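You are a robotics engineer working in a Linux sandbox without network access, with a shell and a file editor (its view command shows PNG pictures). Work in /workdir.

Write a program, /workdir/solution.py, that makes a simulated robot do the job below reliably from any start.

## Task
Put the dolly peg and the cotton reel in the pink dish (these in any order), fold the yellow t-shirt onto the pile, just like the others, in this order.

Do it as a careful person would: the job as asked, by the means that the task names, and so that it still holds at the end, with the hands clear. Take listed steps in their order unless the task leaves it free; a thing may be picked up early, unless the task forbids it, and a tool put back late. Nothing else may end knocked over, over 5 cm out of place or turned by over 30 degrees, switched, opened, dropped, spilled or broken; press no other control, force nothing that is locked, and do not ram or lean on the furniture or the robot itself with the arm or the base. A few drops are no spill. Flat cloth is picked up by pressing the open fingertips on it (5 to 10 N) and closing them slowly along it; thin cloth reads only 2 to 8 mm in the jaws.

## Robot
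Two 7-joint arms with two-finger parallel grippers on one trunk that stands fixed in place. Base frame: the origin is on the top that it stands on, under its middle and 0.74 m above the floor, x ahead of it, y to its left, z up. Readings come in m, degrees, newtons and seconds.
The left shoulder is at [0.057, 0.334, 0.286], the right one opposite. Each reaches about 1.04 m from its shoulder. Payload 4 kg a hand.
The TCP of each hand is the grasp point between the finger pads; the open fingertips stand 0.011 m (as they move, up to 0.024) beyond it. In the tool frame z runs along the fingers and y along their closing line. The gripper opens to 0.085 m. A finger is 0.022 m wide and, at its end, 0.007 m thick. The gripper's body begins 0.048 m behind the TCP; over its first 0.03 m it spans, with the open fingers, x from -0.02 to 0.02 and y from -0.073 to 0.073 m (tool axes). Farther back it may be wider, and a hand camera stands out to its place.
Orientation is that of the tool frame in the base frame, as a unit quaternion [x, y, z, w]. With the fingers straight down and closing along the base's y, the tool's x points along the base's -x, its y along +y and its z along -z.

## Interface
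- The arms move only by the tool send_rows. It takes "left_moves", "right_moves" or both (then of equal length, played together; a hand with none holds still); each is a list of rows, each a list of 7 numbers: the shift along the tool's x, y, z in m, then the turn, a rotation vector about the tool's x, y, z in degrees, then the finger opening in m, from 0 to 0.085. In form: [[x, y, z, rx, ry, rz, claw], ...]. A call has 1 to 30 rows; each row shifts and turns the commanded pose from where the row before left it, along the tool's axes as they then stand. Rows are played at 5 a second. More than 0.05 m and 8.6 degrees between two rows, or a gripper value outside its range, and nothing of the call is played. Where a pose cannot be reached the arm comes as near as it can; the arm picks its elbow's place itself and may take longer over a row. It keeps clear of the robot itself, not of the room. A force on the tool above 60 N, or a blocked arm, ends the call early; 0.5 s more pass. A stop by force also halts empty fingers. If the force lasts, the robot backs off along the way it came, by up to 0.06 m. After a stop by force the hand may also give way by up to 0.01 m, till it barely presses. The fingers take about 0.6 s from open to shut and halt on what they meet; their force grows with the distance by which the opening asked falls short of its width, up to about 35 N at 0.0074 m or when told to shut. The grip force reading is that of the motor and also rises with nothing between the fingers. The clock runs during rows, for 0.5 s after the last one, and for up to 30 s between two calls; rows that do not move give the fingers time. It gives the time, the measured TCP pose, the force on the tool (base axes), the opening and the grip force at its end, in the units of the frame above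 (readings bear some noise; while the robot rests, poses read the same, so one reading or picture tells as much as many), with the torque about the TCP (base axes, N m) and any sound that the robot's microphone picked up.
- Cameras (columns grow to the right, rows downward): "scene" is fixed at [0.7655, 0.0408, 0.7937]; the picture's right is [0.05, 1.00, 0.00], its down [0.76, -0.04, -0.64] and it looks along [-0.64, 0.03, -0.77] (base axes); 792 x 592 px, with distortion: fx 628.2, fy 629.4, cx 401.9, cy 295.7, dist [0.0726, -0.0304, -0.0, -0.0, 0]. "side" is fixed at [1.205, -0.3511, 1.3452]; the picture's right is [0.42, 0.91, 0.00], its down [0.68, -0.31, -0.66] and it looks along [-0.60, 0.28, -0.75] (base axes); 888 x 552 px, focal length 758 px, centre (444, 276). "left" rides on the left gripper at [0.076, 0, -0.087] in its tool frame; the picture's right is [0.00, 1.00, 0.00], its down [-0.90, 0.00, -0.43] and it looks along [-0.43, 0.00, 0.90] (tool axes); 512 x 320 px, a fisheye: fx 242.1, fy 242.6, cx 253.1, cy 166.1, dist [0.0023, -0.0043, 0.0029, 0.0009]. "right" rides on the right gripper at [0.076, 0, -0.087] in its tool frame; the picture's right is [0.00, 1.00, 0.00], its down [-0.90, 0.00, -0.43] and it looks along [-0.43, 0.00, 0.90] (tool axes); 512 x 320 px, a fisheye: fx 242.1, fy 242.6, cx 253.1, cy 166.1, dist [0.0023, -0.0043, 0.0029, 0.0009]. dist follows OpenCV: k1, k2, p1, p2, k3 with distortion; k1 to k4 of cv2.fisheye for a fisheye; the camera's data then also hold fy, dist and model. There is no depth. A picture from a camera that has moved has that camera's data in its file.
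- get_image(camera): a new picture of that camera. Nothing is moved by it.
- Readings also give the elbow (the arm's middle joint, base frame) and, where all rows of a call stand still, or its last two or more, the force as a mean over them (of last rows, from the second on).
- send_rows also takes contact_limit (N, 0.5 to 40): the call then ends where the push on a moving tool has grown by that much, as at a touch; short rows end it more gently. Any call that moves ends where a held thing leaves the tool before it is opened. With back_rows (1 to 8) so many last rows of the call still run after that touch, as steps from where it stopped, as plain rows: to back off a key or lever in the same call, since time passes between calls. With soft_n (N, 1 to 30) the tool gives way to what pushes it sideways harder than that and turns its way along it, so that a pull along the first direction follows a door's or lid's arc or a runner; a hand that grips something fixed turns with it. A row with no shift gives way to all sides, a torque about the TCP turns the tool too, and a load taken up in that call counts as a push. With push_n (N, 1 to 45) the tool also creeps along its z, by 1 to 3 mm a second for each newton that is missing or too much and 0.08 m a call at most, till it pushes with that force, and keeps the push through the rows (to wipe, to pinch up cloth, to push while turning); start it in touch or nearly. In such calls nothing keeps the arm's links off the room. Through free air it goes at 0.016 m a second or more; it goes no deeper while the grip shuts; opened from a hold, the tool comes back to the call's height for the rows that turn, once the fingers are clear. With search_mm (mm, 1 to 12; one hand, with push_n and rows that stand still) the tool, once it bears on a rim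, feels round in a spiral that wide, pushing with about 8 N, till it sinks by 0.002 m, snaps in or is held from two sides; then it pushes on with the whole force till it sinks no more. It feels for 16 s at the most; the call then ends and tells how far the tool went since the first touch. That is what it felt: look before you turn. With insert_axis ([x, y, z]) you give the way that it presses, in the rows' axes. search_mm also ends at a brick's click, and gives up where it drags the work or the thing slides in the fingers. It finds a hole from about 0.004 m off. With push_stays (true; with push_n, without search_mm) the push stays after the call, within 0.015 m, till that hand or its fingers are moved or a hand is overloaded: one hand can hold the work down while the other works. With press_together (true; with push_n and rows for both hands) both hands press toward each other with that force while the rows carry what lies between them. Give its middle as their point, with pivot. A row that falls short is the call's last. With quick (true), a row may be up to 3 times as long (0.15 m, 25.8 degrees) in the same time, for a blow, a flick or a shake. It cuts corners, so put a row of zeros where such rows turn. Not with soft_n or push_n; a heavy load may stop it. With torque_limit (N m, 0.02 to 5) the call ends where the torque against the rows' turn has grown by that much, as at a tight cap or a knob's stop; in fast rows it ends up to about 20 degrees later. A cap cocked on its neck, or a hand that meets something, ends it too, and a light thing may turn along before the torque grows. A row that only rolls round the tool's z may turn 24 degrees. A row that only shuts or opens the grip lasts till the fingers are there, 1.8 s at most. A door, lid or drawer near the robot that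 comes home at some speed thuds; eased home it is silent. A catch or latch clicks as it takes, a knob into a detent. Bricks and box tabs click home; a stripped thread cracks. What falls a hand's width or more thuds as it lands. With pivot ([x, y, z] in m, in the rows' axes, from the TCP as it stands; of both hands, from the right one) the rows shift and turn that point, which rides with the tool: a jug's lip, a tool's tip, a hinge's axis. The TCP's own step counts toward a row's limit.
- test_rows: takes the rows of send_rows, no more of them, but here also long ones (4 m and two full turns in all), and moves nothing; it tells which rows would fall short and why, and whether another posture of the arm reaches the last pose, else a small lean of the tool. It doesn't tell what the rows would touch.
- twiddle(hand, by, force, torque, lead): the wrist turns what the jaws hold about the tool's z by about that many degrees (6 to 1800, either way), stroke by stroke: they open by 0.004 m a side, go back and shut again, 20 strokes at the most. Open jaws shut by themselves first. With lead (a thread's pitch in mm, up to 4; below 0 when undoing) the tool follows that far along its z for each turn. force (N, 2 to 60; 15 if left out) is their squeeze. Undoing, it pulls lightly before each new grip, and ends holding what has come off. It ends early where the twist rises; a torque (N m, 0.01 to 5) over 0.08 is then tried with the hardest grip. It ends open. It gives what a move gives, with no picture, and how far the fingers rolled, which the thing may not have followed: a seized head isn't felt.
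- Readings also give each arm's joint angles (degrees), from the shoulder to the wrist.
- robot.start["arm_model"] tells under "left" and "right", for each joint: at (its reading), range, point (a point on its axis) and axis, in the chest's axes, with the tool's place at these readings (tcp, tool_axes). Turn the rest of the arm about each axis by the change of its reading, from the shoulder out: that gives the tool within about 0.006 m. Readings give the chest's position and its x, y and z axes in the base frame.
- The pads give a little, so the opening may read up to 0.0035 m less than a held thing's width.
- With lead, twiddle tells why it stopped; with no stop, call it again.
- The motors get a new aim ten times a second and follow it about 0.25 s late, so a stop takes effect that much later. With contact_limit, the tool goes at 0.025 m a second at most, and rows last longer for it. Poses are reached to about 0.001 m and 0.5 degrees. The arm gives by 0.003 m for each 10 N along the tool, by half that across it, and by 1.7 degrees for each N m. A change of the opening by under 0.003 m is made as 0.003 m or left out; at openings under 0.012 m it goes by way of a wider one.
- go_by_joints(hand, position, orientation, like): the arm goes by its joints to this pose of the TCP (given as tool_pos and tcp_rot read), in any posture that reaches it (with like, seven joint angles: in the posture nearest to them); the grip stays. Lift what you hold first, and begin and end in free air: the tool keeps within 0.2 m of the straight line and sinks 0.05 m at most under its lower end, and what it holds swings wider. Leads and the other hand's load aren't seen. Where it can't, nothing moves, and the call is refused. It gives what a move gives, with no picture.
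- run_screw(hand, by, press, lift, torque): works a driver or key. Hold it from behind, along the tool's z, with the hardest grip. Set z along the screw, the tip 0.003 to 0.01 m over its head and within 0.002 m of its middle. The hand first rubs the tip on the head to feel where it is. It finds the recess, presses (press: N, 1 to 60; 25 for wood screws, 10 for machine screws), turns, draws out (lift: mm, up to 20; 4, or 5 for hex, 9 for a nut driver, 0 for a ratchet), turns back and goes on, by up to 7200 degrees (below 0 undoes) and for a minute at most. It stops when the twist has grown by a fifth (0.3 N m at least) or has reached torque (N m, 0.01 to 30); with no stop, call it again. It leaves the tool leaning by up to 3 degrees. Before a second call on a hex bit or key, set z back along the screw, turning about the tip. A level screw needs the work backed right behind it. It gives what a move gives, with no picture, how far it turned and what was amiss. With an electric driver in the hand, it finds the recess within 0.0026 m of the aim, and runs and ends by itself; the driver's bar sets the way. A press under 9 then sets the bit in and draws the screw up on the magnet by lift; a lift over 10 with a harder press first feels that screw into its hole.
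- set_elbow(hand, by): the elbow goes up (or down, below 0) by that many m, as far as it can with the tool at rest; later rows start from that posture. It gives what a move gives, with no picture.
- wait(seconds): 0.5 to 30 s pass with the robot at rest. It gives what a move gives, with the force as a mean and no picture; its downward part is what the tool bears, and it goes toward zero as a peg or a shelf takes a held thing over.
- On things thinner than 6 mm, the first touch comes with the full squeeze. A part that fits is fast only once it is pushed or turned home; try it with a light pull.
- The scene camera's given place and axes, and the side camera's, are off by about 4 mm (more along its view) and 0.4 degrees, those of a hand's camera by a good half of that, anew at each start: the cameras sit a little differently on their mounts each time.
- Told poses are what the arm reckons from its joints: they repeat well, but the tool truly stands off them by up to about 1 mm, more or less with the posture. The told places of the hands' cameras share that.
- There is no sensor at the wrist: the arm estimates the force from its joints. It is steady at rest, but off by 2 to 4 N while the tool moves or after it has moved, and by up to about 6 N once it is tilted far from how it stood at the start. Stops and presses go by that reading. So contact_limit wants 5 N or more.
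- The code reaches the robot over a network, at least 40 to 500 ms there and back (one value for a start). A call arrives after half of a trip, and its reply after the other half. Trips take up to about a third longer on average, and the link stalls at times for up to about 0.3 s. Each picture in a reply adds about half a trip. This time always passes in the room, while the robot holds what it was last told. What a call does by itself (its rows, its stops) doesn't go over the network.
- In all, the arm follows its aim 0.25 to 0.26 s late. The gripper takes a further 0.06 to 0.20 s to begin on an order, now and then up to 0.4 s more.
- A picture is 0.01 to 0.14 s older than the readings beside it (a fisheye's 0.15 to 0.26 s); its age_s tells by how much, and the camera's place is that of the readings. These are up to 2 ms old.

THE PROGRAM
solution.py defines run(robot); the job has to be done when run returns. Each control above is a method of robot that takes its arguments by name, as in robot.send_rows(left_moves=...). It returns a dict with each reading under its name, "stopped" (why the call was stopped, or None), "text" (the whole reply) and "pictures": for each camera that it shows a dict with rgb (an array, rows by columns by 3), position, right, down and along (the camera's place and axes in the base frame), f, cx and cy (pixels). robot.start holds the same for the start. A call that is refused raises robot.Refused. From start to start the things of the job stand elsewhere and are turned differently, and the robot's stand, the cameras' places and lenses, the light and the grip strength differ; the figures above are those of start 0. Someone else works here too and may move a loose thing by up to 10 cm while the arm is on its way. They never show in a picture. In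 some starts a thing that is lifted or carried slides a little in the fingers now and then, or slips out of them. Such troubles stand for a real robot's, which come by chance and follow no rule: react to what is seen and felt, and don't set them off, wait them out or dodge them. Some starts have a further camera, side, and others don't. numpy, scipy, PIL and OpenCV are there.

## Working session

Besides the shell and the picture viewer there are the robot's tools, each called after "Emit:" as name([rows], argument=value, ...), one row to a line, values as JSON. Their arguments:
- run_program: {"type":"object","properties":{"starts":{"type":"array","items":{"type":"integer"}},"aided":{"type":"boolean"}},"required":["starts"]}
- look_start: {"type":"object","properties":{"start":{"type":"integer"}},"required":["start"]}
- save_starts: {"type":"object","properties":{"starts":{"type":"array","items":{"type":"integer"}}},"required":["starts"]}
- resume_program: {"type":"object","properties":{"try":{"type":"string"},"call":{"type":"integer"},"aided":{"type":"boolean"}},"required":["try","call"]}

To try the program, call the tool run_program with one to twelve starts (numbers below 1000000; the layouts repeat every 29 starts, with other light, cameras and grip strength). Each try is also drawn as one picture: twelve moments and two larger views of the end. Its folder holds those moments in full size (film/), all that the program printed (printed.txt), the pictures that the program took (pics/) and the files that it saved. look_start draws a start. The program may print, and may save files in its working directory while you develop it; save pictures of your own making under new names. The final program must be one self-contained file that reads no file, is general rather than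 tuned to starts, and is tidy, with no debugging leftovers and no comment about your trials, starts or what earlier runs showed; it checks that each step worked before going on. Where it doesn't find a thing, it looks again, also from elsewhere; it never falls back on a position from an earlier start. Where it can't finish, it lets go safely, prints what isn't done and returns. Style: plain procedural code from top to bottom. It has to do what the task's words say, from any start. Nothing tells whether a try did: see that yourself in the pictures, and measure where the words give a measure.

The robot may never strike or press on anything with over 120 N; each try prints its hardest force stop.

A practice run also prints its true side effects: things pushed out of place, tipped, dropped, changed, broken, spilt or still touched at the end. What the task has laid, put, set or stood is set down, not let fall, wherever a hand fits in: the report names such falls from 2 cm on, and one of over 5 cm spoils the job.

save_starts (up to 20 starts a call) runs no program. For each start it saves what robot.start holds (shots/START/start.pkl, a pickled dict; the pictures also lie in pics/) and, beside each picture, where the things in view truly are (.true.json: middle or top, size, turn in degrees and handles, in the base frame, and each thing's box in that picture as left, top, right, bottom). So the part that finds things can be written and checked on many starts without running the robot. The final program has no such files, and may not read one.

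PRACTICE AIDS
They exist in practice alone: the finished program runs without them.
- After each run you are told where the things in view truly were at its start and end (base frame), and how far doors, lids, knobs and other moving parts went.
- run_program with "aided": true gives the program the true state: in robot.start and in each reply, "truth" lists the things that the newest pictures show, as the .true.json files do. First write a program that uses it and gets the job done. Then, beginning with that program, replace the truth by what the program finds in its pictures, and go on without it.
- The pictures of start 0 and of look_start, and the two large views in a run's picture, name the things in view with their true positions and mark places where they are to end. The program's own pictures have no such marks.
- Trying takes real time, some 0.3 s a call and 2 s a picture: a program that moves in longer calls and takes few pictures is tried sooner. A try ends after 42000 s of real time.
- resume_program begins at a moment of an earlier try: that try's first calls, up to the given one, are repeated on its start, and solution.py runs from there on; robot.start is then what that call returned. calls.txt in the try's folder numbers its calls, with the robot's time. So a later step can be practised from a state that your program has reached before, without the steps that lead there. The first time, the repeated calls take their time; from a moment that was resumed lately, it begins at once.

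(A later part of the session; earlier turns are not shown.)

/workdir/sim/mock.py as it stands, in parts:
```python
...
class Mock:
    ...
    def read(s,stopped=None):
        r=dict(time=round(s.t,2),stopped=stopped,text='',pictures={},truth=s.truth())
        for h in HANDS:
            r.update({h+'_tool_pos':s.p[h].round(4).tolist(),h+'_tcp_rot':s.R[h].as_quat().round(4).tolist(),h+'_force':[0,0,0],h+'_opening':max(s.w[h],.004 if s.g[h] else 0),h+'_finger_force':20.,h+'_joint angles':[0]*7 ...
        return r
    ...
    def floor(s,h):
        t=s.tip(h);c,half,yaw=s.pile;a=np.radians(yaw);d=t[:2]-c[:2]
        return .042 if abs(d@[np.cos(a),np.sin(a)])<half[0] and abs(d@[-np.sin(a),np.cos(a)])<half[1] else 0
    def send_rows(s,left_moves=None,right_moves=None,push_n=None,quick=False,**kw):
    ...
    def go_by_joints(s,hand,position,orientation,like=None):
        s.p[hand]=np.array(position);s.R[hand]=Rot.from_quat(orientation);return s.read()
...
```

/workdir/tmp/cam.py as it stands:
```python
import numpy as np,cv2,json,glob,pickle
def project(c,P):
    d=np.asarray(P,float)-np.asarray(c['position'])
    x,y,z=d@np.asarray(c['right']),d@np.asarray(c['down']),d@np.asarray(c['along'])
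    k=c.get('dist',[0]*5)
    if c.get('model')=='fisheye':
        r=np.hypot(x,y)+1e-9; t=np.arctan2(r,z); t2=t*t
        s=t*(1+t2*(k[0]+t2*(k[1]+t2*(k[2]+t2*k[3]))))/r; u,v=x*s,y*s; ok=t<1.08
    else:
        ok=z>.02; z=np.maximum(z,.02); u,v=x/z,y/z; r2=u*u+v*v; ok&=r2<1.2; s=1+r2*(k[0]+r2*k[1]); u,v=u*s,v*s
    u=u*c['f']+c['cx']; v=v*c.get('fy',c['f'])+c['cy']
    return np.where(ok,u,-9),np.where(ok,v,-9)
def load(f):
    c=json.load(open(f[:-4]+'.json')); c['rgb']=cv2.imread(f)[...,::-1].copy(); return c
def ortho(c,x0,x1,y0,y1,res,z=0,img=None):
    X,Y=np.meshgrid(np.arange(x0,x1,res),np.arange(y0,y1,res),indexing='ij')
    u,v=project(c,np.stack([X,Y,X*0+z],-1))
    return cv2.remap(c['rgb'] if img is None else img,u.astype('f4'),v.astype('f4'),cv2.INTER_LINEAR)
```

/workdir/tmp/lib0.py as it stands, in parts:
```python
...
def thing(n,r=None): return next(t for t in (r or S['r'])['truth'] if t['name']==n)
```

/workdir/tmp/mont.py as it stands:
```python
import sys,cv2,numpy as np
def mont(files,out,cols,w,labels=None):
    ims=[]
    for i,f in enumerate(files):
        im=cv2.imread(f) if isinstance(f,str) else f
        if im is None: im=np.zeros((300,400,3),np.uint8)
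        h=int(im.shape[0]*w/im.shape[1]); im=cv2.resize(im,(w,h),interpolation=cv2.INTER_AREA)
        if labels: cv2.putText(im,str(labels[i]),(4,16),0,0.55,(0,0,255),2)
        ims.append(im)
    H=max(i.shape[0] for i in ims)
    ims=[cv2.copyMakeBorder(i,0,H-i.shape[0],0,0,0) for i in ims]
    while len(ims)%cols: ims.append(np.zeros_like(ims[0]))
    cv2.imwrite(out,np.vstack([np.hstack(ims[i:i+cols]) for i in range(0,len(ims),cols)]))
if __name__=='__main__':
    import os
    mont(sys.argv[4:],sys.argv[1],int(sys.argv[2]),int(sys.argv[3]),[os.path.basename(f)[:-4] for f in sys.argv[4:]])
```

View /workdir/tmp/a.png

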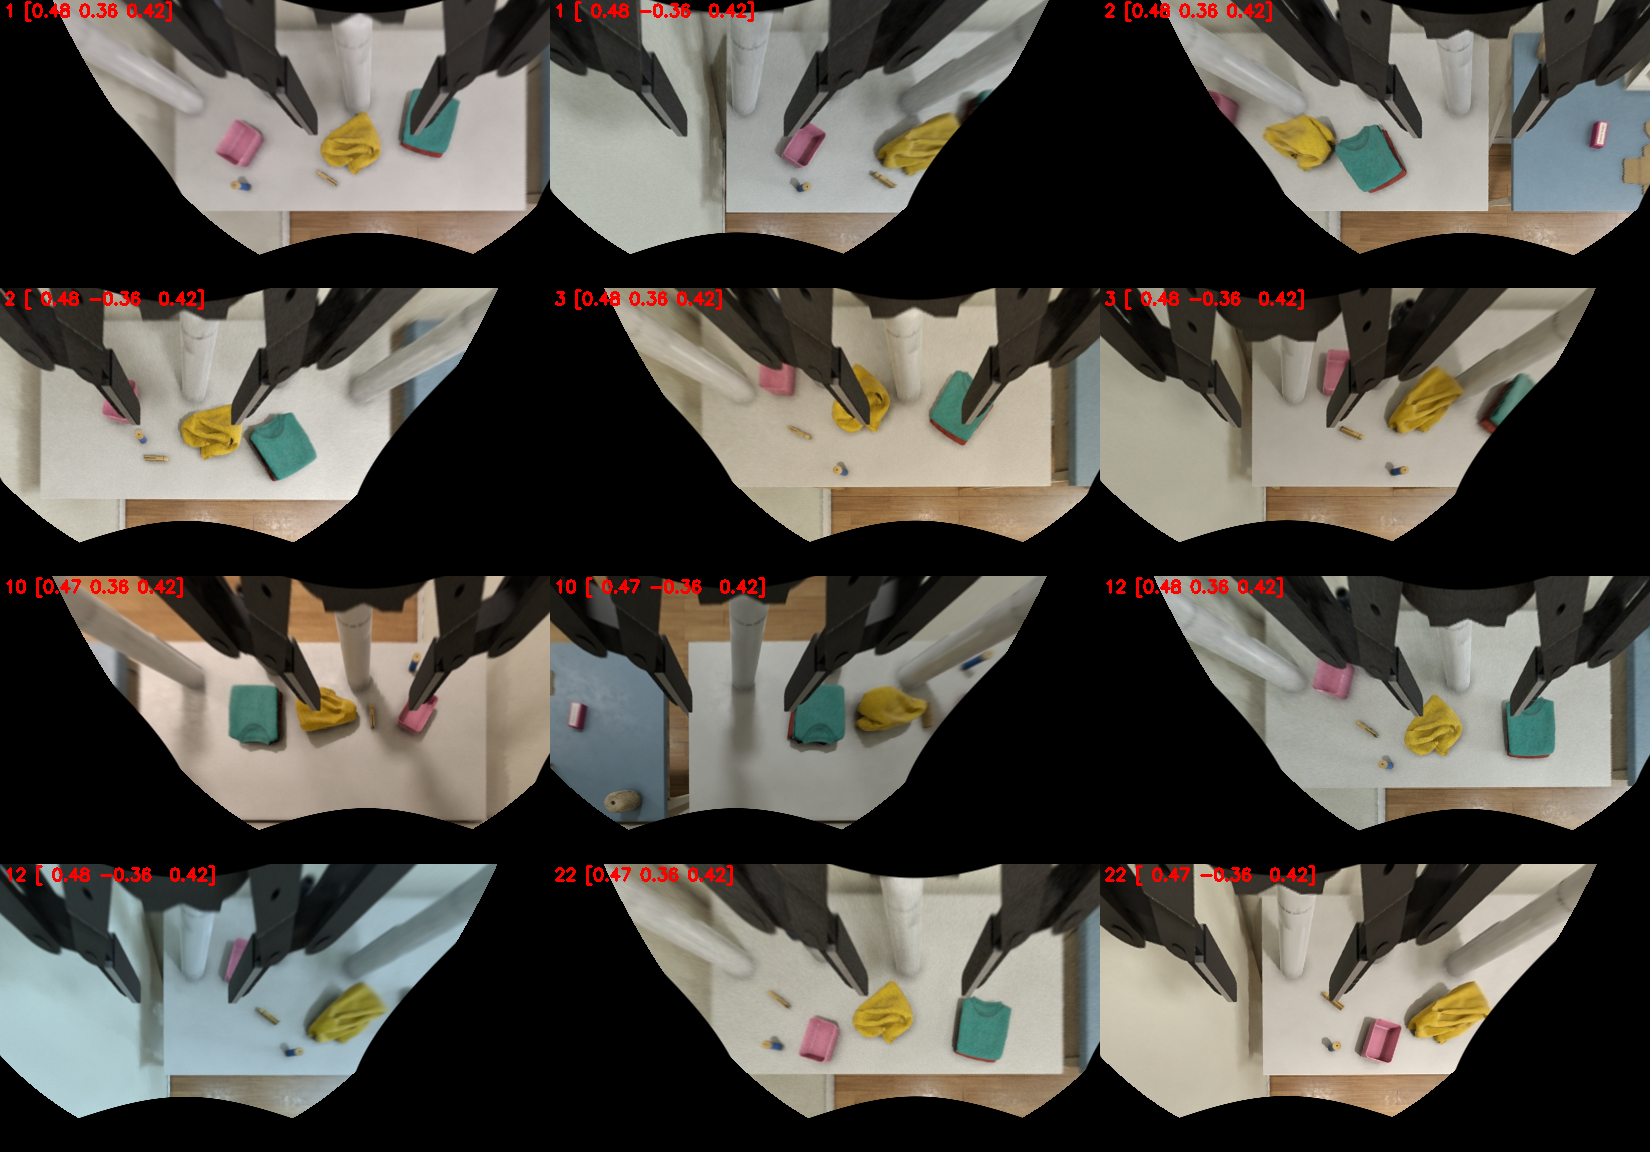

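```bash
cd /workdir; python - <<'E'
import pickle,numpy as np
for s in range(29):
    st=pickle.load(open(f'shots/{s}/start.pkl','rb'))
    if s==0: print(st['arm_model']['left']['range'],np.round(st['arm_model']['left']['point'],3),np.round(st['arm_model']['left']['axis'],2)[0],st.keys(),st['pictures']['left'].keys())
    print(s,np.round(st['left_tool_pos'],2),np.round(st['right_tool_pos'],2),np.round(st['arm_model']['left']['point'][1],3),np.round(st['arm_model']['right']['point'][1],3),st['chest position'],np.round(st['left_joint angles']).astype(int))
E
cat runs/005_start2/printed.txt | cut -c1-200
```

```text
[[-175.0, 175.0], [-126.0, 126.0], [-175.0, 175.0], [2.0, 145.0], [-175.0, 175.0], [-117.0, 117.0], [-175.0, 175.0]] [[ 0.06   0.33  -0.128]
 [ 0.057  0.334  0.   ]
 [ 0.141  0.403  0.18 ]
 [ 0.226  0.462  0.364]
 [ 0.387  0.335  0.322]
 [ 0.47   0.274  0.3  ]
 [ 0.47   0.273  0.132]] [ 0.  0. -1.] dict_keys(['stopped', 'text', 'time', 'left_tool_pos', 'left_tcp_rot', 'left_force', 'left_ft_torque', 'left_opening', 'left_finger_force', 'left_joint angles', 'left_elbow', 'right_tool_pos', 'right_tcp_rot', 'right_force', 'right_ft_torque', 'right_opening', 'right_finger_force', 'right_joint angles', 'right_elbow', 'chest position', 'chest axes', 'pictures', 'arm_model']) dict_keys(['position', 'right', 'down', 'along', 'f', 'cx', 'cy', 'fy', 'dist', 'model', 'age_s', 'rgb'])
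0 [0.47 0.27 0.28] [ 0.44 -0.15  0.27] [0.057 0.334 0.   ] [ 0.06  -0.335  0.   ] [0.0, -0.0, 0.2859] [-36  31 -69  92  29  78 143]
1 [0.47 0.41 0.32] [ 0.37 -0.04  0.31] [0.061 0.335 0.   ] [ 0.063 -0.334  0.   ] [-0.0, 0.0, 0.2859] [  12   15   32   88   -8   79 -160]
2 [ 0.46 -0.02  0.37] [ 0.42 -0.57  0.29] [0.063 0.334 0.   ] [ 0.059 -0.335  0.   ] [-0.0001, 0.0, 0.2858] [ 35  32 -13  52   7  96 135]
3 [0.33 0.18 0.37] [ 0.45 -0.09  0.28] [0.062 0.335 0.   ] [ 0.061 -0.335  0.   ] [0.0001, 0.0001, 0.2858] [ 20   0  -8  95   0  85 151]
4 [ 0.46 -0.02  0.37] [ 0.38 -0.5   0.37] [0.064 0.334 0.   ] [ 0.06  -0.335  0.   ] [-0.0001, 0.0001, 0.2856] [ 43  31   4  54  -2  96 140]
5 [0.48 0.36 0.31] [ 0.45 -0.08  0.33] [0.064 0.334 0.   ] [ 0.062 -0.335  0.   ] [-0.0, -0.0002, 0.2858] [  40   24   67   89  -22   82 -152]
6 [0.49 0.24 0.28] [ 0.44 -0.15  0.32] [0.057 0.335 0.   ] [ 0.06  -0.335  0.   ] [-0.0001, 0.0, 0.2857] [-31  37 -74  87  36  83 135]
7 [0.43 0.18 0.35] [ 0.5  -0.21  0.26] [0.059 0.335 0.   ] [ 0.058 -0.335  0.   ] [0.0001, -0.0001, 0.2858] [-10  16 -44  84  11  85 146]
8 [ 0.46 -0.06  0.37] [ 0.43 -0.47  0.35] [0.064 0.334 0.   ] [ 0.062 -0.335  0.   ] [0.0, -0.0002, 0.2857] [ 47  35   7  46  -4  99 138]
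9 [0.42 0.19 0.35] [ 0.43 -0.16  0.3 ] [0.059 0.335 0.   ] [ 0.059 -0.335  0.   ] [-0.0001, 0.0002, 0.2858] [-10  13 -39  87   8  82 150]
10 [0.43 0.64 0.3 ] [0.37 0.03 0.31] [0.058 0.335 0.   ] [ 0.064 -0.333  0.   ] [-0.0, 0.0001, 0.2858] [ -24   25   26   79  -11   79 -130]
11 [0.06 0.68 0.35] [0.38 0.02 0.27] [0.055 0.33  0.   ] [ 0.064 -0.334  0.   ] [-0.0001, 0.0, 0.2857] [-86   5   5  94   0  81 -90]
12 [0.47 0.42 0.29] [ 0.37 -0.08  0.34] [0.063 0.334 0.   ] [ 0.062 -0.335  0.   ] [-0.0, -0.0001, 0.2858] [  37   30   78   92  -29   82 -137]
13 [ 0.54 -0.09  0.27] [ 0.39 -0.49  0.35] [0.063 0.334 0.   ] [ 0.06  -0.335  0.   ] [0.0001, -0.0, 0.2859] [ 37  50 -16  36  12  95 134]
14 [0.51 0.42 0.28] [ 0.37 -0.03  0.35] [0.062 0.335 0.   ] [ 0.064 -0.334  0.   ] [0.0001, 0.0, 0.2859] [  28   32   65   86  -29   81 -142]
15 [ 0.46 -0.04  0.37] [ 0.47 -0.5   0.28] [0.063 0.334 0.   ] [ 0.061 -0.335  0.   ] [0.0, -0.0, 0.2857] [ 37  34 -12  49   6  98 134]
16 [ 0.46 -0.02  0.37] [ 0.39 -0.49  0.32] [0.063 0.334 0.   ] [ 0.06  -0.335  0.   ] [-0.0001, 0.0001, 0.2858] [ 35  32 -13  52   7  96 135]
17 [0.43 0.39 0.3 ] [ 0.38 -0.01  0.28] [0.064 0.334 0.   ] [ 0.064 -0.334  0.   ] [-0.0001, -0.0001, 0.2858] [  49   21   80   98  -21   78 -145]
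18 [0.48 0.49 0.33] [ 0.38 -0.    0.3 ] [0.061 0.335 0.   ] [ 0.064 -0.334  0.   ] [0.0, -0.0, 0.2859] [   9   22   45   81  -15   84 -144]
19 [0.44 0.14 0.35] [ 0.4  -0.23  0.37] [0.06  0.335 0.   ] [ 0.056 -0.334  0.   ] [-0.0001, 0.0, 0.2858] [  6  17 -29  80   8  85 146]
20 [0.41 0.2  0.27] [ 0.44 -0.12  0.34] [0.059 0.335 0.   ] [ 0.061 -0.335  0.   ] [-0.0, 0.0002, 0.2858] [-14  17 -44  99  12  69 147]
21 [0.48 0.25 0.31] [ 0.45 -0.11  0.27] [0.058 0.335 0.   ] [ 0.061 -0.335  0.   ] [0.0002, -0.0001, 0.2858] [-20  22 -43  85  15  79 156]
22 [0.4  0.23 0.29] [ 0.49 -0.23  0.31] [0.056 0.334 0.   ] [ 0.058 -0.335  0.   ] [0.0, -0.0, 0.2856] [-40  30 -86 100  31  79 128]
23 [0.48 0.33 0.27] [ 0.44 -0.13  0.29] [0.064 0.334 0.   ] [ 0.06  -0.335  0.   ] [0.0001, -0.0001, 0.2858] [  49   32   77   95  -31   79 -146]
24 [0.48 0.26 0.27] [ 0.43 -0.17  0.34] [0.059 0.335 0.   ] [ 0.059 -0.335  0.   ] [-0.0, -0.0001, 0.2857] [-14  20 -32  91  11  72 160]
25 [ 0.54 -0.01  0.31] [ 0.41 -0.47  0.33] [0.063 0.335 0.   ] [ 0.062 -0.335  0.   ] [-0.0001, 0.0, 0.2858] [ 32  42  -8  45   6  93 142]
26 [0.45 0.09 0.29] [ 0.5  -0.22  0.31] [0.061 0.335 0.   ] [ 0.058 -0.335  0.   ] [-0.0, -0.0002, 0.2858] [ 13  24 -28  82  11  77 139]
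27 [0.46 0.45 0.29] [ 0.38 -0.02  0.37] [0.062 0.335 0.   ] [ 0.064 -0.334  0.   ] [0.0002, 0.0001, 0.2859] [  22   22   56   92  -18   76 -144]
28 [0.4  0.22 0.34] [ 0.44 -0.12  0.34] [0.059 0.335 0.   ] [ 0.061 -0.335  0.   ] [-0.0001, -0.0002, 0.2857] [-14   9 -36  93   6  80 157]
wall 11:35:57
ik left [-5.  5. -0. 97.  0. 78.  5.] 0.0
  got [-0.2, 4.4, 5.3, 97.7, -0.2, 77.8, 5.8] None
ik right [-5.  5. -0. 97.  0. 78.  5.] 0.0
  got [-6.7, 4.6, -1.4, 97.5, 0.1, 77.8, 5.3] None
a t=18.0 real=60 l: p[0.4017, 0.151, 0.3312] F[-0.3, -0.8, 0.1] o0.0852 g0.1 r: p[0.3994, -0.5501, 0.3298] F[0.7, 0.7, 1.3] o0.0852 g0.0
b t=21.9 real=74 l: p[0.4003, 0.5487, 0.3288] F[-1.2, -0.6, 1.6] o0.0852 g0.0 r: p[0.4012, -0.1486, 0.3296] F[-0.1, 0.7, 0.2] o0.0852 g0.2
wall 11:37:14
```

```bash
mkdir -p /workdir/sol; cd /workdir/sol; cat > 1_motion.py <<'E'
"""Put the dolly peg and the cotton reel in the dish, then fold the t-shirt onto the pile.

A hand's pose is [x, y, z, heading, lean x, lean y]: the place of the shut fingertips, the
direction of the hand's camera (the jaws close across it) and how the fingers lean from
straight down, in radians. A flat thing's frame is (origin, angle of its second axis).
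"""
import cv2
import numpy as np
from scipy.spatial.transform import Rotation

HANDS = ("left", "right")
OTHER = {"left": "right", "right": "left"}
SIDE = {"left": 1.0, "right": -1.0}
SHOULDER = {"left": np.array([0.06, 0.334, 0.286]), "right": np.array([0.06, -0.334, 0.286])}
TRUNK = np.array([-0.03, 0.0])
UPPER_ARM, FOREARM, HAND, TIP = 0.4208, 0.3143, 0.334, 0.024

# Balls that stand for a hand: place in the tool frame from the fingertips, and radius.
HAND_BALLS = np.array([
    [0, 0, -0.02, 0.02], [0, 0.035, -0.08, 0.03], [0, -0.035, -0.08, 0.03],
    [0, 0, -0.14, 0.045], [0, 0, -0.2, 0.045], [0, 0, -0.27, 0.048], [0, 0, -HAND, 0.052],
    [0.076, 0, -0.115, 0.022], [0.055, 0.02, -0.2, 0.033], [0.055, -0.02, -0.2, 0.033]])
RADII = np.r_[HAND_BALLS[:, 3], [0.046] * 4, [0.056], [0.046] * 4, [0.056], [0.047] * 4]

now = {}  # what is known at present: readings, grips, pictures and the things found


# ---------------------------------------------------------------- geometry

def unit(angle):
    return np.array([np.cos(angle), np.sin(angle)])


def bearing(vector):
    return np.arctan2(vector[1], vector[0])


def wrap(angle, period=2 * np.pi):
    return (angle + period / 2) % period - period / 2


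def place(frame, points):
    """Base coordinates of points given across and along a flat thing."""
    origin, angle = frame
    return origin + np.asarray(points) @ np.array([unit(angle - np.pi / 2), unit(angle)])


def local(frame, points):
    origin, angle = frame
    return (np.asarray(points) - origin) @ np.array([unit(angle - np.pi / 2), unit(angle)]).T


def rectangle(size):
    return np.array([[1, 1], [1, -1], [-1, -1], [-1, 1]]) * np.array(size) / 2


def gap_to(frame, size, points):
    """How far points lie outside a rectangle (below zero inside it)."""
    out = np.abs(local(frame, points)) - np.array(size) / 2
    return np.linalg.norm(np.maximum(out, 0), axis=-1) + np.minimum(out.max(axis=-1), 0)


# ---------------------------------------------------------------- the arms

def rotation(poses):
    poses = np.atleast_2d(poses)
    zero = np.zeros(len(poses))
    lean = Rotation.from_rotvec(np.c_[poses[:, 5], -poses[:, 4], zero])
    return lean * Rotation.from_quat(np.c_[np.cos(poses[:, 3] / 2), np.sin(poses[:, 3] / 2), zero, zero])


def note(reply):
    """Keep the readings of a reply, with each hand's pose in this program's terms."""
    now["reply"] = reply
    for hand in HANDS:
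        turn = Rotation.from_quat(reply[hand + "_tcp_rot"])
        axis = turn.apply([0, 0, 1])
        tip = np.array(reply[hand + "_tool_pos"]) + TIP * axis
        lean = np.arccos(np.clip(-axis[2], -1, 1)) * unit(bearing(axis))
        camera = (Rotation.from_rotvec([-lean[1], lean[0], 0]) * turn).apply([1, 0, 0])
        outward = bearing(tip - HAND * axis - SHOULDER[hand])
        now[hand] = np.r_[tip, outward + wrap(bearing(camera) - outward), lean]
    return reply


def skeleton(hand, poses):
    """Centres of the balls that stand for an arm with its elbow up, for each pose."""
    poses = np.atleast_2d(poses)
    axes = rotation(poses).as_matrix()
    balls = poses[:, None, :3] + np.einsum("nij,kj->nki", axes, HAND_BALLS[:, :3])
    shoulder, wrist = SHOULDER[hand], balls[:, 6]
    span = wrist - shoulder
    flat, far = np.linalg.norm(span[:, :2], axis=1) + 1e-9, np.linalg.norm(span, axis=1)
    opening = (UPPER_ARM ** 2 + far ** 2 - FOREARM ** 2) / (2 * UPPER_ARM * far)
    rise = np.arctan2(span[:, 2], flat) + np.arccos(np.clip(opening, -1, 1))
    elbow = shoulder + UPPER_ARM * np.c_[span[:, :2] * (np.cos(rise) / flat)[:, None], np.sin(rise)]
    share = np.arange(1, 6)[None, :, None] / 5
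    column = shoulder * np.c_[np.ones((4, 2)), [0.75, 0.5, 0.25, 0.05]]
    return np.concatenate([balls, wrist[:, None] + (elbow - wrist)[:, None] * share,
                           elbow[:, None] + (shoulder - elbow)[:, None] * share,
                           np.broadcast_to(column, (len(poses), 4, 3))], axis=1)


def strain(hand, poses, other_pose=None):
    """Cost of poses for nearing a joint limit, the robot, the table or a wall; 1 is tight."""
    poses = np.atleast_2d(poses)
    balls = skeleton(hand, poses)
    wrist, elbow = balls[:, 6], balls[:, 14]
    span = wrist - SHOULDER[hand]
    far = np.linalg.norm(span, axis=1)
    bend = np.arccos(np.clip(np.sum((wrist - elbow) * (poses[:, :3] - wrist), axis=1) / FOREARM / HAND, -1, 1))
    roll = poses[:, 3] - np.arctan2(span[:, 1], span[:, 0])
    excess = [(far - 0.70) / 0.022, (0.29 - far) / 0.025, (bend - 1.85) / 0.15, (0.3 - bend) / 0.3,
              (0.16 - np.linalg.norm(span[:, :2], axis=1)) / 0.06, (np.abs(roll) - 2.5) / 0.4]
    cost = sum(np.maximum(term, 0) ** 2 for term in excess)

    def crowding(gaps, wanted):
        return np.maximum(1 - gaps.reshape(len(poses), -1).min(axis=1) / wanted, 0) ** 2

    def between(mine, fixed, radii):
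        squares = (mine ** 2).sum(-1)[..., None] + (fixed ** 2).sum(-1) - 2 * mine @ fixed.T
        return np.sqrt(np.maximum(squares, 0)) - RADII[:mine.shape[1], None] - radii

    moving, radii = balls[:, :19], RADII[:19]
    others = skeleton(OTHER[hand], now[OTHER[hand]] if other_pose is None else other_pose)[0]
    cost += 3 * crowding(between(moving, others, RADII), 0.05)
    cost += 3 * crowding(between(balls[:, :10], balls[0, 19:], RADII[19:]), 0.035)
    cost += 3 * crowding(np.linalg.norm(moving[..., :2] - TRUNK, axis=2) - radii - 0.035, 0.04)
    cost += 3 * crowding(moving[:, 1:, 2] - radii[1:], 0.025)
    low, high = now["room"]
    inside = np.minimum(moving[..., :2] - low, high - moving[..., :2]).min(axis=2)
    return cost + 3 * crowding(inside - radii, 0.03)


def easiest(hand, poses, other_pose=None, extra=0.0):
    """The least strained of some poses, upright ones first, and its cost."""
    poses = np.asarray(poses)
    cost = strain(hand, poses, other_pose) + 0.6 * (poses[:, 4:] ** 2).sum(axis=1) + extra
    return poses[np.argmin(cost)].copy(), cost.min()


def level_poses(point, headings, pitches=np.radians(np.arange(-52, 53, 4))):
    """Poses at a point that keep both fingertips equally high, either way round."""
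    return np.array([[*point, heading, *(pitch * unit(heading))]
                     for given in headings for heading in wrap(given, np.pi) + np.pi * np.array([-1, 0, 1])
                     for pitch in pitches])


def relax(hand, pose, before, other_pose):
    """The pose with the lean, not far from the one before, that eases the arm most."""
    steps = np.radians([-27, -19, -12, -7, -3, 0, 3, 7, 12, 19, 27])
    change = np.stack(np.meshgrid(steps, steps), axis=-1).reshape(-1, 2)
    poses = np.c_[np.tile(pose[:4], (len(change), 1)), before[4:] + change]
    return easiest(hand, poses, other_pose, 0.6 * (change ** 2).sum(axis=1))[0]


def plan(ways):
    """Poses and openings, close together, along the hands' ways.

    A way is a list of (target, opening). A target is [x, y, z], with a heading, or with a
    heading and a lean; None keeps the pose or the opening.
    """
    last = {hand: np.r_[now[hand], now["grip"][hand]] for hand in HANDS}
    track = [dict(last)]
    for leg in zip(*ways.values()):
        begin, goal, given = dict(last), {}, {}
        for hand, (target, opening) in zip(ways, leg):
            target = last[hand][:6] if target is None else np.asarray(target, float)
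            goal[hand] = np.r_[target, last[hand][len(target):6], last[hand][6] if opening is None else opening]
            given[hand] = len(target) == 6
        parts = max(max(np.linalg.norm(goal[hand][:3] - begin[hand][:3]) / 0.08,
                        abs(goal[hand][3] - begin[hand][3]) / 0.5, 1) for hand in ways)
        for share in np.linspace(0, 1, int(np.ceil(parts)) + 1)[1:]:
            ahead = {hand: begin[hand] + share * (goal[hand] - begin[hand]) for hand in ways}
            for hand in ways:
                pose = ahead[hand][:6]
                if not given[hand]:
                    pose = relax(hand, pose, last[hand], last[OTHER[hand]][:6])
                elif share < 1 and strain(hand, pose, last[OTHER[hand]][:6])[0] > 0.6:
                    pose = relax(hand, pose, pose, last[OTHER[hand]][:6])
                last[hand] = np.r_[pose, goal[hand][6]]
            track.append(dict(last))
    return {hand: np.array([step[hand] for step in track]) for hand in ways}


def move(robot, ways, pace=0.045, **options):
    """Play the ways of one or both hands; true if they ran to their ends."""
    tracks = plan(ways)
    rows_needed = 0
    for track in tracks.values():
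        turns = rotation(track)
        tcp = track[:, :3] - TIP * turns.apply([0, 0, 1])
        rows_needed = np.maximum(rows_needed, np.maximum(
            np.linalg.norm(np.diff(tcp, axis=0), axis=1) / pace, (turns[:-1].inv() * turns[1:]).magnitude() / 0.135))
    clock = np.r_[0, np.cumsum(rows_needed + 1e-3)]
    ticks = np.linspace(0, clock[-1], int(np.ceil(clock[-1])) + 1)
    rows = {}
    for hand, track in tracks.items():
        poses = np.array([np.interp(ticks, clock, column) for column in track[:, :6].T]).T
        openings = track[np.minimum(np.searchsorted(clock, ticks[1:]), len(track) - 1), 6]
        turns = rotation(poses)
        shifts = turns[:-1].inv().apply(np.diff(poses[:, :3] - TIP * turns.apply([0, 0, 1]), axis=0))
        rows[hand] = np.c_[shifts, np.degrees((turns[:-1].inv() * turns[1:]).as_rotvec()), openings]
    for first in range(0, len(ticks) - 1, 30):
        part = {hand + "_moves": rows[hand][first:first + 30].tolist() for hand in ways}
        reply = note(robot.send_rows(**part, **options))
        for hand in ways:
            now["grip"][hand] = part[hand + "_moves"][-1][6]
        if reply["stopped"]:
            return False
    return all(np.linalg.norm(now[hand][:3] - tracks[hand][-1, :3]) < 0.012 for hand in ways)


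def set_grip(robot, openings, **options):
    """Stand still and take each hand through its list of openings."""
    rows = {hand + "_moves": [[0, 0, 0, 0, 0, 0, float(width)] for width in widths]
            for hand, widths in openings.items()}
    for hand, widths in openings.items():
        now["grip"][hand] = widths[-1]
    return not note(robot.send_rows(**rows, **options))["stopped"]


def width_in(hand):
    return now["reply"][hand + "_opening"]


def raised(pose, by):
    return np.asarray(pose, float) + np.r_[0, 0, by, np.zeros(len(pose) - 3)]


def at_height(pose, height):
    return raised(pose, height - pose[2])


def rest_pose(hand):
    return np.array([0.38, SIDE[hand] * 0.26, 0.36, 0.0, 0.0, 0.0])


def stand_up(robot, hand):
    """Bring a free hand to its rest pose, with the elbow up and the camera outward."""
    pose = rest_pose(hand)
    note(robot.go_by_joints(hand=hand, position=raised(pose, TIP)[:3].tolist(),
                            orientation=rotation(pose).as_quat()[0].tolist(),
                            like=[SIDE[hand] * 13, 0, 0, 95, 0, 85, -SIDE[hand] * 13]))
E
cat > 2_sight.py <<'E'


# ---------------------------------------------------------------- seeing

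# Hue from, hue to (0 to 180) and least saturation, once the table is made grey.
COLOURS = {"yellow": (18, 36, 150), "pink": (150, 178, 45), "teal": (70, 96, 70),
           "blue": (97, 125, 70), "wood": (8, 28, 50), "any": (0, 180, 60)}


def pixels_of(picture, points):
    """Where points fall in a hand camera's picture, and whether they are in view."""
    ray = points - np.asarray(picture["position"], np.float32)
    x, y, z = (ray @ np.asarray(picture[axis], np.float32) for axis in ("right", "down", "along"))
    off = np.hypot(x, y) + 1e-9
    angle = np.arctan2(off, z)
    scale = angle * np.polyval([*picture["dist"][::-1], 1], angle ** 2) / off
    column, row = x * scale * picture["f"] + picture["cx"], y * scale * picture["fy"] + picture["cy"]
    height, width = picture["rgb"].shape[:2]
    seen = (angle < 1.05) & (column > 1) & (column < width - 2) & (row > 1) & (row < height - 2)
    return column.astype(np.float32), row.astype(np.float32), seen


def take_picture(robot, hand):
    """A hand camera's picture with the table made grey and the robot's own parts marked."""
    picture = dict(robot.get_image(camera=hand)["pictures"][hand])
    rgb = picture["rgb"].astype(np.float32)
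    if hand not in now["gain"]:
        patch = np.stack(np.meshgrid(np.arange(0.16, 0.42, 0.01), SIDE[hand] * np.arange(-0.1, 0.38, 0.01), [0]), -1)
        column, row, seen = pixels_of(picture, patch.reshape(-1, 3))
        samples = rgb[row[seen].astype(int), column[seen].astype(int)]
        dimmest = samples.min(axis=1)
        now["gain"][hand] = 190 / np.median(samples[dimmest >= np.percentile(dimmest, 60)], axis=0)
    picture["rgb"] = np.clip(rgb * now["gain"][hand], 0, 255).astype(np.uint8)
    hsv = cv2.cvtColor(cv2.blur(picture["rgb"], (3, 3)), cv2.COLOR_RGB2HSV)
    hidden = (hsv[..., 2] < 75) & (hsv[..., 1] < 110)
    hidden = cv2.morphologyEx(hidden.astype(np.uint8), cv2.MORPH_OPEN, np.ones((5, 5)))
    hidden = cv2.dilate(hidden, np.ones((7, 7)))
    pose, half = now[hand], width_in(hand) / 2
    for sign in (1, -1):
        finger = np.array([[x, sign * y, z] for x in (-0.013, 0.013) for y in (half - 0.002, half + 0.011)
                           for z in (0.002, -0.05)])
        column, row, _ = pixels_of(picture, pose[:3] + rotation(pose).apply(finger))
        cv2.fillConvexPoly(hidden, cv2.convexHull(np.c_[column, row].astype(np.int32)), 1)
    balls = np.r_[skeleton(OTHER[hand], now[OTHER[hand]])[0], skeleton(hand, pose)[0, 15:]]
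    for centre, radius in zip(balls, np.r_[RADII, RADII[15:]]):
        ray = centre - picture["position"]
        if ray @ picture["along"] > 0.2 * np.linalg.norm(ray):
            side = np.cross(ray, picture["down"])
            rim = np.array([side, np.cross(ray, side)])
            rim = unit(np.arange(0, 6.28, 0.4)).T @ (rim / np.linalg.norm(rim, axis=1)[:, None])
            column, row, _ = pixels_of(picture, centre + 1.1 * radius * rim)
            cv2.fillPoly(hidden, [np.c_[column, row].astype(np.int32)], 1)
    picture["hidden"] = hidden
    return picture


def from_above(picture, centre, reach, height, cell):
    """The picture laid onto a level plane around a centre; rows run along x, columns along y."""
    reach = np.broadcast_to(reach, 2)
    x, y = (np.arange(c - r, c + r, cell, dtype=np.float32) for c, r in zip(centre, reach))
    points = np.stack(np.broadcast_arrays(x[:, None], y[None], np.float32(height)), axis=-1)
    column, row, seen = pixels_of(picture, points)
    rgb = cv2.remap(picture["rgb"], column, row, cv2.INTER_LINEAR)
    seen &= cv2.remap(picture["hidden"], column, row, cv2.INTER_NEAREST) == 0
    low, high = now["table"]
    on_table = ((points[..., :2] > low) & (points[..., :2] < high)).all(axis=-1)
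    return {"rgb": rgb, "hsv": cv2.cvtColor(rgb, cv2.COLOR_RGB2HSV), "xy": points[..., :2],
            "seen": seen, "known": seen & on_table, "cell": cell}


def coloured(view, *names):
    hue, saturation, value = np.moveaxis(view["hsv"], -1, 0)
    mask = np.zeros(hue.shape, bool)
    for name in names:
        first, last, least = COLOURS[name]
        mask |= (hue >= first) & (hue <= last) & (saturation >= least) & (value > 35)
    return mask & view["known"]


def grown(view, mask, by):
    size = 2 * max(int(round(abs(by) / view["cell"])), 1) + 1
    disc = cv2.getStructuringElement(cv2.MORPH_ELLIPSE, (size, size))
    return (cv2.dilate if by > 0 else cv2.erode)(mask.astype(np.uint8), disc) > 0


def blobs(view, mask, least_area):
    """The connected parts of a mask that are large enough, largest first."""
    count, labels, stats, _ = cv2.connectedComponentsWithStats(mask.astype(np.uint8))
    order = sorted(range(1, count), key=lambda k: -stats[k, cv2.CC_STAT_AREA])
    return [labels == k for k in order if stats[k, cv2.CC_STAT_AREA] * view["cell"] ** 2 >= least_area]


def box_of(points):
    """Frame (second axis along the longer side) and size of the least rectangle round points."""
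    centre, size, degrees = cv2.minAreaRect(np.asarray(points * 1000, np.float32))
    angle = np.radians(degrees + (90 if size[1] > size[0] else 0))
    return (np.array(centre) / 1000, angle), np.sort(size) / 1000


def painted(view, outline):
    """The mask of an outline given in base coordinates."""
    mask = np.zeros(view["known"].shape, np.uint8)
    corners = (outline - view["xy"][0, 0])[:, ::-1] / view["cell"]
    return cv2.fillPoly(mask, [np.round(corners * 8).astype(np.int32)], 1, shift=3) > 0


def overlap(view, mask, outline):
    shape = painted(view, outline) & view["known"]
    return (shape & mask).sum() / max((shape | mask).sum(), 1)


def match(view, mask, outline, angles):
    """The frame in which an outline covers a mask best, and how well (up to 1)."""
    cell = view["cell"]
    evidence = cv2.GaussianBlur(np.where(mask, 1.0, -1.0 * view["known"]).astype(np.float32), (0, 0), 0.004 / cell)
    best = (-np.inf, None)
    for angle in angles:
        corners = place((np.zeros(2), angle), outline) / cell
        low = np.floor(corners.min(axis=0))
        stamp = np.zeros((np.ceil(corners.max(axis=0)) - low + 1).astype(int), np.uint8)
        cv2.fillPoly(stamp, [np.round((corners - low)[:, ::-1] * 8).astype(np.int32)], 255, cv2.LINE_AA, 3)
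        score = cv2.filter2D(evidence, -1, stamp.astype(np.float32), anchor=(0, 0), borderType=cv2.BORDER_CONSTANT)
        spot = np.unravel_index(np.argmax(score), score.shape)
        if score[spot] > best[0]:
            best = (score[spot], (view["xy"][spot] - low * cell, angle))
    return best[1], overlap(view, mask, place(best[1], outline))


def first_step(views, axis, band, begin, sign):
    """The first straight edge across an axis, from a place outward, that the views agree on."""
    profiles = []
    for view in views:
        plain = view["seen"] & ~grown(view, coloured(view, "yellow", "pink", "teal"), 0.03)
        shade = cv2.GaussianBlur(np.log(view["rgb"].astype(np.float32) + 10), (0, 0), 0.8)
        step = np.linalg.norm(np.roll(shade, 2, axis) - np.roll(shade, -2, axis), axis=-1)
        across = view["xy"][..., 1 - axis]
        usable = plain & np.roll(plain, 4, axis) & np.roll(plain, -4, axis) & (across > band[0]) & (across < band[1])
        median = np.ma.median(np.ma.masked_where(~usable, step), axis=1 - axis)
        profiles.append(np.ma.masked_where(usable.sum(axis=1 - axis) < 20, median))
    profile = np.ma.mean(profiles, axis=0).filled(0) if False else np.ma.stack(profiles).mean(axis=0).filled(0)
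    places = np.moveaxis(views[0]["xy"][..., axis], axis, 0)[:, 0]
    order = [k for k in np.argsort(sign * places) if sign * (places[k] - begin) > 0]
    for n, k in enumerate(order):
        if profile[k] > 0.09:
            return float(places[max(order[n:n + 5], key=lambda j: profile[j])])
    return None
E
cat > /workdir/tmp/t.py <<'E'
import sys,glob
sys.path.insert(0,'/workdir/tmp')
from cam import load
from mont import mont
for f in sorted(glob.glob('/workdir/sol/[12]_*.py')): exec(open(f).read())
class R:
    def get_image(s,camera): return {'pictures':{camera:s.p}}
r=R();ims=[]
for s in (1,2,3,5,6,8,9,10,11,12,22,24):
    now.update(gain={},table=(np.array([-9,-9]),np.array([9,9])),reply={'left_opening':.085,'right_opening':.085});V=[]
    ps={n:load(f'/workdir/runs/005_start{s}/pics/{n}.png') for n in ('005_left','006_right')}
    for n,p in ps.items(): now[n[4:]]=np.r_[np.array(p['position'])+[-.076,0,-.111],0,0,0]
    for n,p in ps.items():
        r.p=p;pic=take_picture(r,n[4:]);v=from_above(pic,(.25,0),(.5,1.1),0,.004);V.append(v)
        im=v['rgb'].copy();im[~v['seen']]//=3
        for c,col in (('wood',(255,128,0)),('yellow',(255,255,0)),('pink',(255,0,255)),('teal',(0,255,255)),('blue',(0,0,255))): im[coloured(v,c)]=col
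        if s in (1,2,10,12,22,11): ims.append(im[...,::-1].copy())
    print(s,first_step(V,0,(-.35,.35),.3,1),first_step(V,1,(.15,.42),.36,1),first_step(V,1,(.15,.42),-.36,-1),[np.round(g,2) for g in now['gain'].values()])
mont(ims,'/workdir/tmp/a.png',3,550)
E
python /workdir/tmp/t.py
```

```text
1 0.49399876594543457 1.0040355920791626 -0.39198803901672363 [array([1.01, 1.04, 1.06], dtype=float32), array([1.1 , 1.07, 1.08], dtype=float32)]
2 0.49399876594543457 0.45202624797821045 -0.9399973154067993 [array([1.02, 1.03, 1.06], dtype=float32), array([0.95, 0.97, 1.03], dtype=float32)]
3 0.44199883937835693 0.4120255708694458 -0.4959897994995117 [array([0.97, 1.03, 1.16], dtype=float32), array([1.06, 1.1 , 1.19], dtype=float32)]
5 0.49399876594543457 0.9520348310470581 -0.4439889192581177 [array([0.95, 0.97, 1.06], dtype=float32), array([1.27, 1.3 , 1.42], dtype=float32)]
6 0.4899987578392029 0.42802584171295166 -0.4439889192581177 [array([0.9 , 0.9 , 0.94], dtype=float32), array([1.06, 1.06, 1.1 ], dtype=float32)]
8 0.49399876594543457 0.5480278730392456 -0.8519958257675171 [array([0.91, 0.95, 1.03], dtype=float32), array([0.94, 0.97, 1.03], dtype=float32)]
9 0.4859987497329712 0.8520330190658569 -0.5479906797409058 [array([1.06, 1.13, 1.21], dtype=float32), array([0.94, 0.99, 1.06], dtype=float32)]
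10 0.6179985404014587 0.4240257740020752 -0.3759877681732178 [array([1.07, 1.17, 1.27], dtype=float32), array([1.28, 1.27, 1.33], dtype=float32)]
11 0.6179985404014587 0.40802550315856934 -0.3959881067276001 [array([0.99, 1.04, 1.14], dtype=float32), array([0.86, 0.91, 0.98], dtype=float32)]
12 0.49399876594543457 0.48802685737609863 -0.4439889192581177 [array([1.1 , 1.09, 1.14], dtype=float32), array([1.23, 1.06, 1.  ], dtype=float32)]
22 0.4899987578392029 0.9520348310470581 -0.4519890546798706 [array([1.01, 1.02, 1.09], dtype=float32), array([0.92, 0.95, 1.01], dtype=float32)]
24 0.4899987578392029 0.9480346441268921 -0.4439889192581177 [array([0.97, 0.97, 0.98], dtype=float32), array([0.97, 0.95, 0.94], dtype=float32)]
```

View /workdir/tmp/a.png

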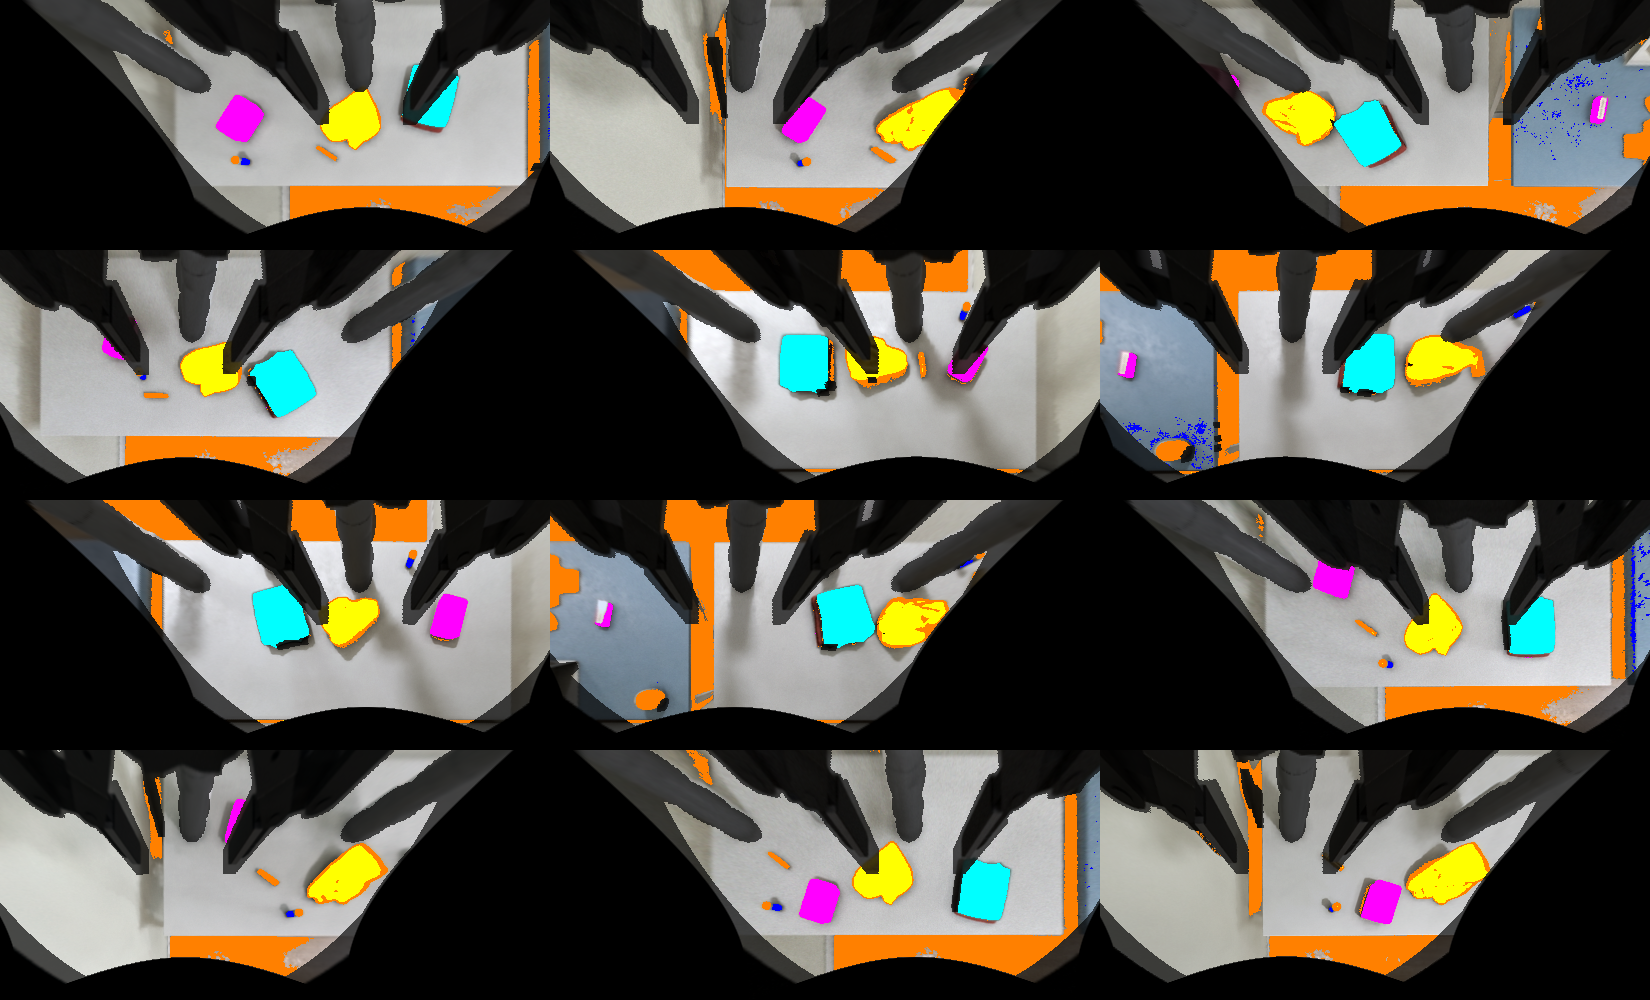

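```bash
cd /workdir/sol; python - <<'E'
s=open('2_sight.py').read()
a=s.index('def first_step')
s=s[:a]+'''def table_edge(views, axis, band, begin, sign):
    """The first long, sharp edge across an axis that is met from a place outward."""
    profiles = []
    for view in views:
        shade = cv2.GaussianBlur(np.log(view["rgb"].astype(np.float32) + 10), (0, 0), 0.7)
        step = np.roll(shade, 2, axis) - np.roll(shade, -2, axis)
        step -= (np.roll(step, 4, axis) + np.roll(step, -4, axis)) / 2
        plain = grown(view, view["seen"] & ~coloured(view, "yellow", "pink", "teal"), -0.025)
        across = view["xy"][..., 1 - axis]
        usable = plain & (across > band[0]) & (across < band[1])
        median = np.ma.median(np.ma.masked_where(np.dstack([~usable] * 3), step), axis=1 - axis)
        strength = np.ma.sqrt((median ** 2).sum(axis=-1))
        profiles.append(np.ma.masked_where(usable.sum(axis=1 - axis) * view["cell"] < 0.2, strength))
    profile = np.ma.stack(profiles).mean(axis=0).filled(0)
    places = np.moveaxis(views[0]["xy"][..., axis], axis, 0)[:, 0]
    order = [k for k in np.argsort(sign * places) if sign * (places[k] - begin) > 0]
    for n, k in enumerate(order):
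        if profile[k] > 0.07:
            return float(places[max(order[n:n + 7], key=lambda j: profile[j])])
    return None
'''
s=s.replace('''    hidden = cv2.morphologyEx(hidden.astype(np.uint8), cv2.MORPH_OPEN, np.ones((5, 5)))
    hidden = cv2.dilate(hidden, np.ones((7, 7)))
''','''    _, labels = cv2.connectedComponents(cv2.morphologyEx(hidden.astype(np.uint8), cv2.MORPH_OPEN, np.ones((3, 3))))
    hidden = cv2.dilate((hidden & np.isin(labels, labels[-3][labels[-3] > 0])).astype(np.uint8), np.ones((7, 7)))
''')
open('2_sight.py','w').write(s)
t=open('/workdir/tmp/t.py').read()
t=t.replace("first_step(V,0,(-.35,.35),.3,1),first_step(V,1,(.15,.42),.36,1),first_step(V,1,(.15,.42),-.36,-1),[np.round(g,2) for g in now['gain'].values()]","*[np.round(x or 0,3) for x in (table_edge(V,0,(-.35,.35),.3,1),table_edge(V,1,(-.05,.48),.39,1),table_edge(V,1,(-.05,.48),-.39,-1))]")
t=t.replace("mont(ims","""    for v in V[:1]:
        on=(v['xy'][...,0]<.48)&(v['xy'][...,0]>0)&(abs(v['xy'][...,1])<.44)
        y=grown(v,blobs(v,coloured(v,'yellow'),.005)[0],-.008);w=grown(v,coloured(v,'wood')&on&~grown(v,y,.03),-.004)
        print('    ',*[np.percentile(v['hsv'][m],[2,50,98],axis=0).T.astype(int).tolist() for m in (y,w) if m.any()])
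mont(ims""")
open('/workdir/tmp/t.py','w').write(t)
E
python /workdir/tmp/t.py
```

```text
1 0.494 0.984 -0.392
     [[22, 23, 24], [165, 185, 201], [125, 170, 201]] [[19, 20, 21], [79, 94, 119], [119, 170, 185]]
2 0.494 0.452 -0.936
     [[21, 24, 24], [156, 184, 215], [127, 178, 203]]
3 0.442 0.9 -0.492
     [[21, 23, 24], [169, 199, 234], [79, 140, 171]] [[15, 17, 25], [93, 124, 208], [122, 152, 195]]
5 0.49 0.952 -0.444
     [[22, 23, 24], [181, 201, 229], [102, 142, 196]] [[19, 23, 24], [95, 186, 210], [117, 167, 193]]
6 0.49 0.94 -0.448
     [[22, 24, 24], [168, 188, 204], [130, 176, 204]] [[19, 20, 24], [84, 103, 194], [115, 162, 197]]
8 0.49 0.548 -0.852
     [[22, 24, 25], [159, 179, 205], [124, 173, 200]] [[20, 20, 21], [70, 91, 114], [146, 168, 178]]
9 0.486 0.848 -0.548
     [[22, 24, 25], [168, 193, 214], [133, 177, 214]] [[19, 21, 21], [88, 115, 150], [112, 164, 196]]
10 0 0.844 -0.544
     [[21, 23, 24], [166, 208, 248], [108, 163, 199]] [[12, 18, 20], [54, 107, 152], [40, 106, 131]]
11 0 0.944 -0.444
     [[22, 23, 24], [164, 207, 245], [111, 167, 205]]
12 0.494 0.94 -0.448
     [[22, 23, 24], [162, 187, 208], [125, 181, 216]] [[19, 20, 21], [82, 102, 150], [82, 165, 188]]
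22 0.49 0.932 -0.452
     [[22, 24, 25], [172, 191, 208], [131, 179, 206]] [[18, 20, 22], [74, 99, 120], [102, 156, 181]]
24 0.49 0.944 -0.448
     [[22, 24, 24], [166, 185, 205], [126, 169, 199]] [[19, 20, 21], [75, 99, 129], [86, 164, 185]]
```

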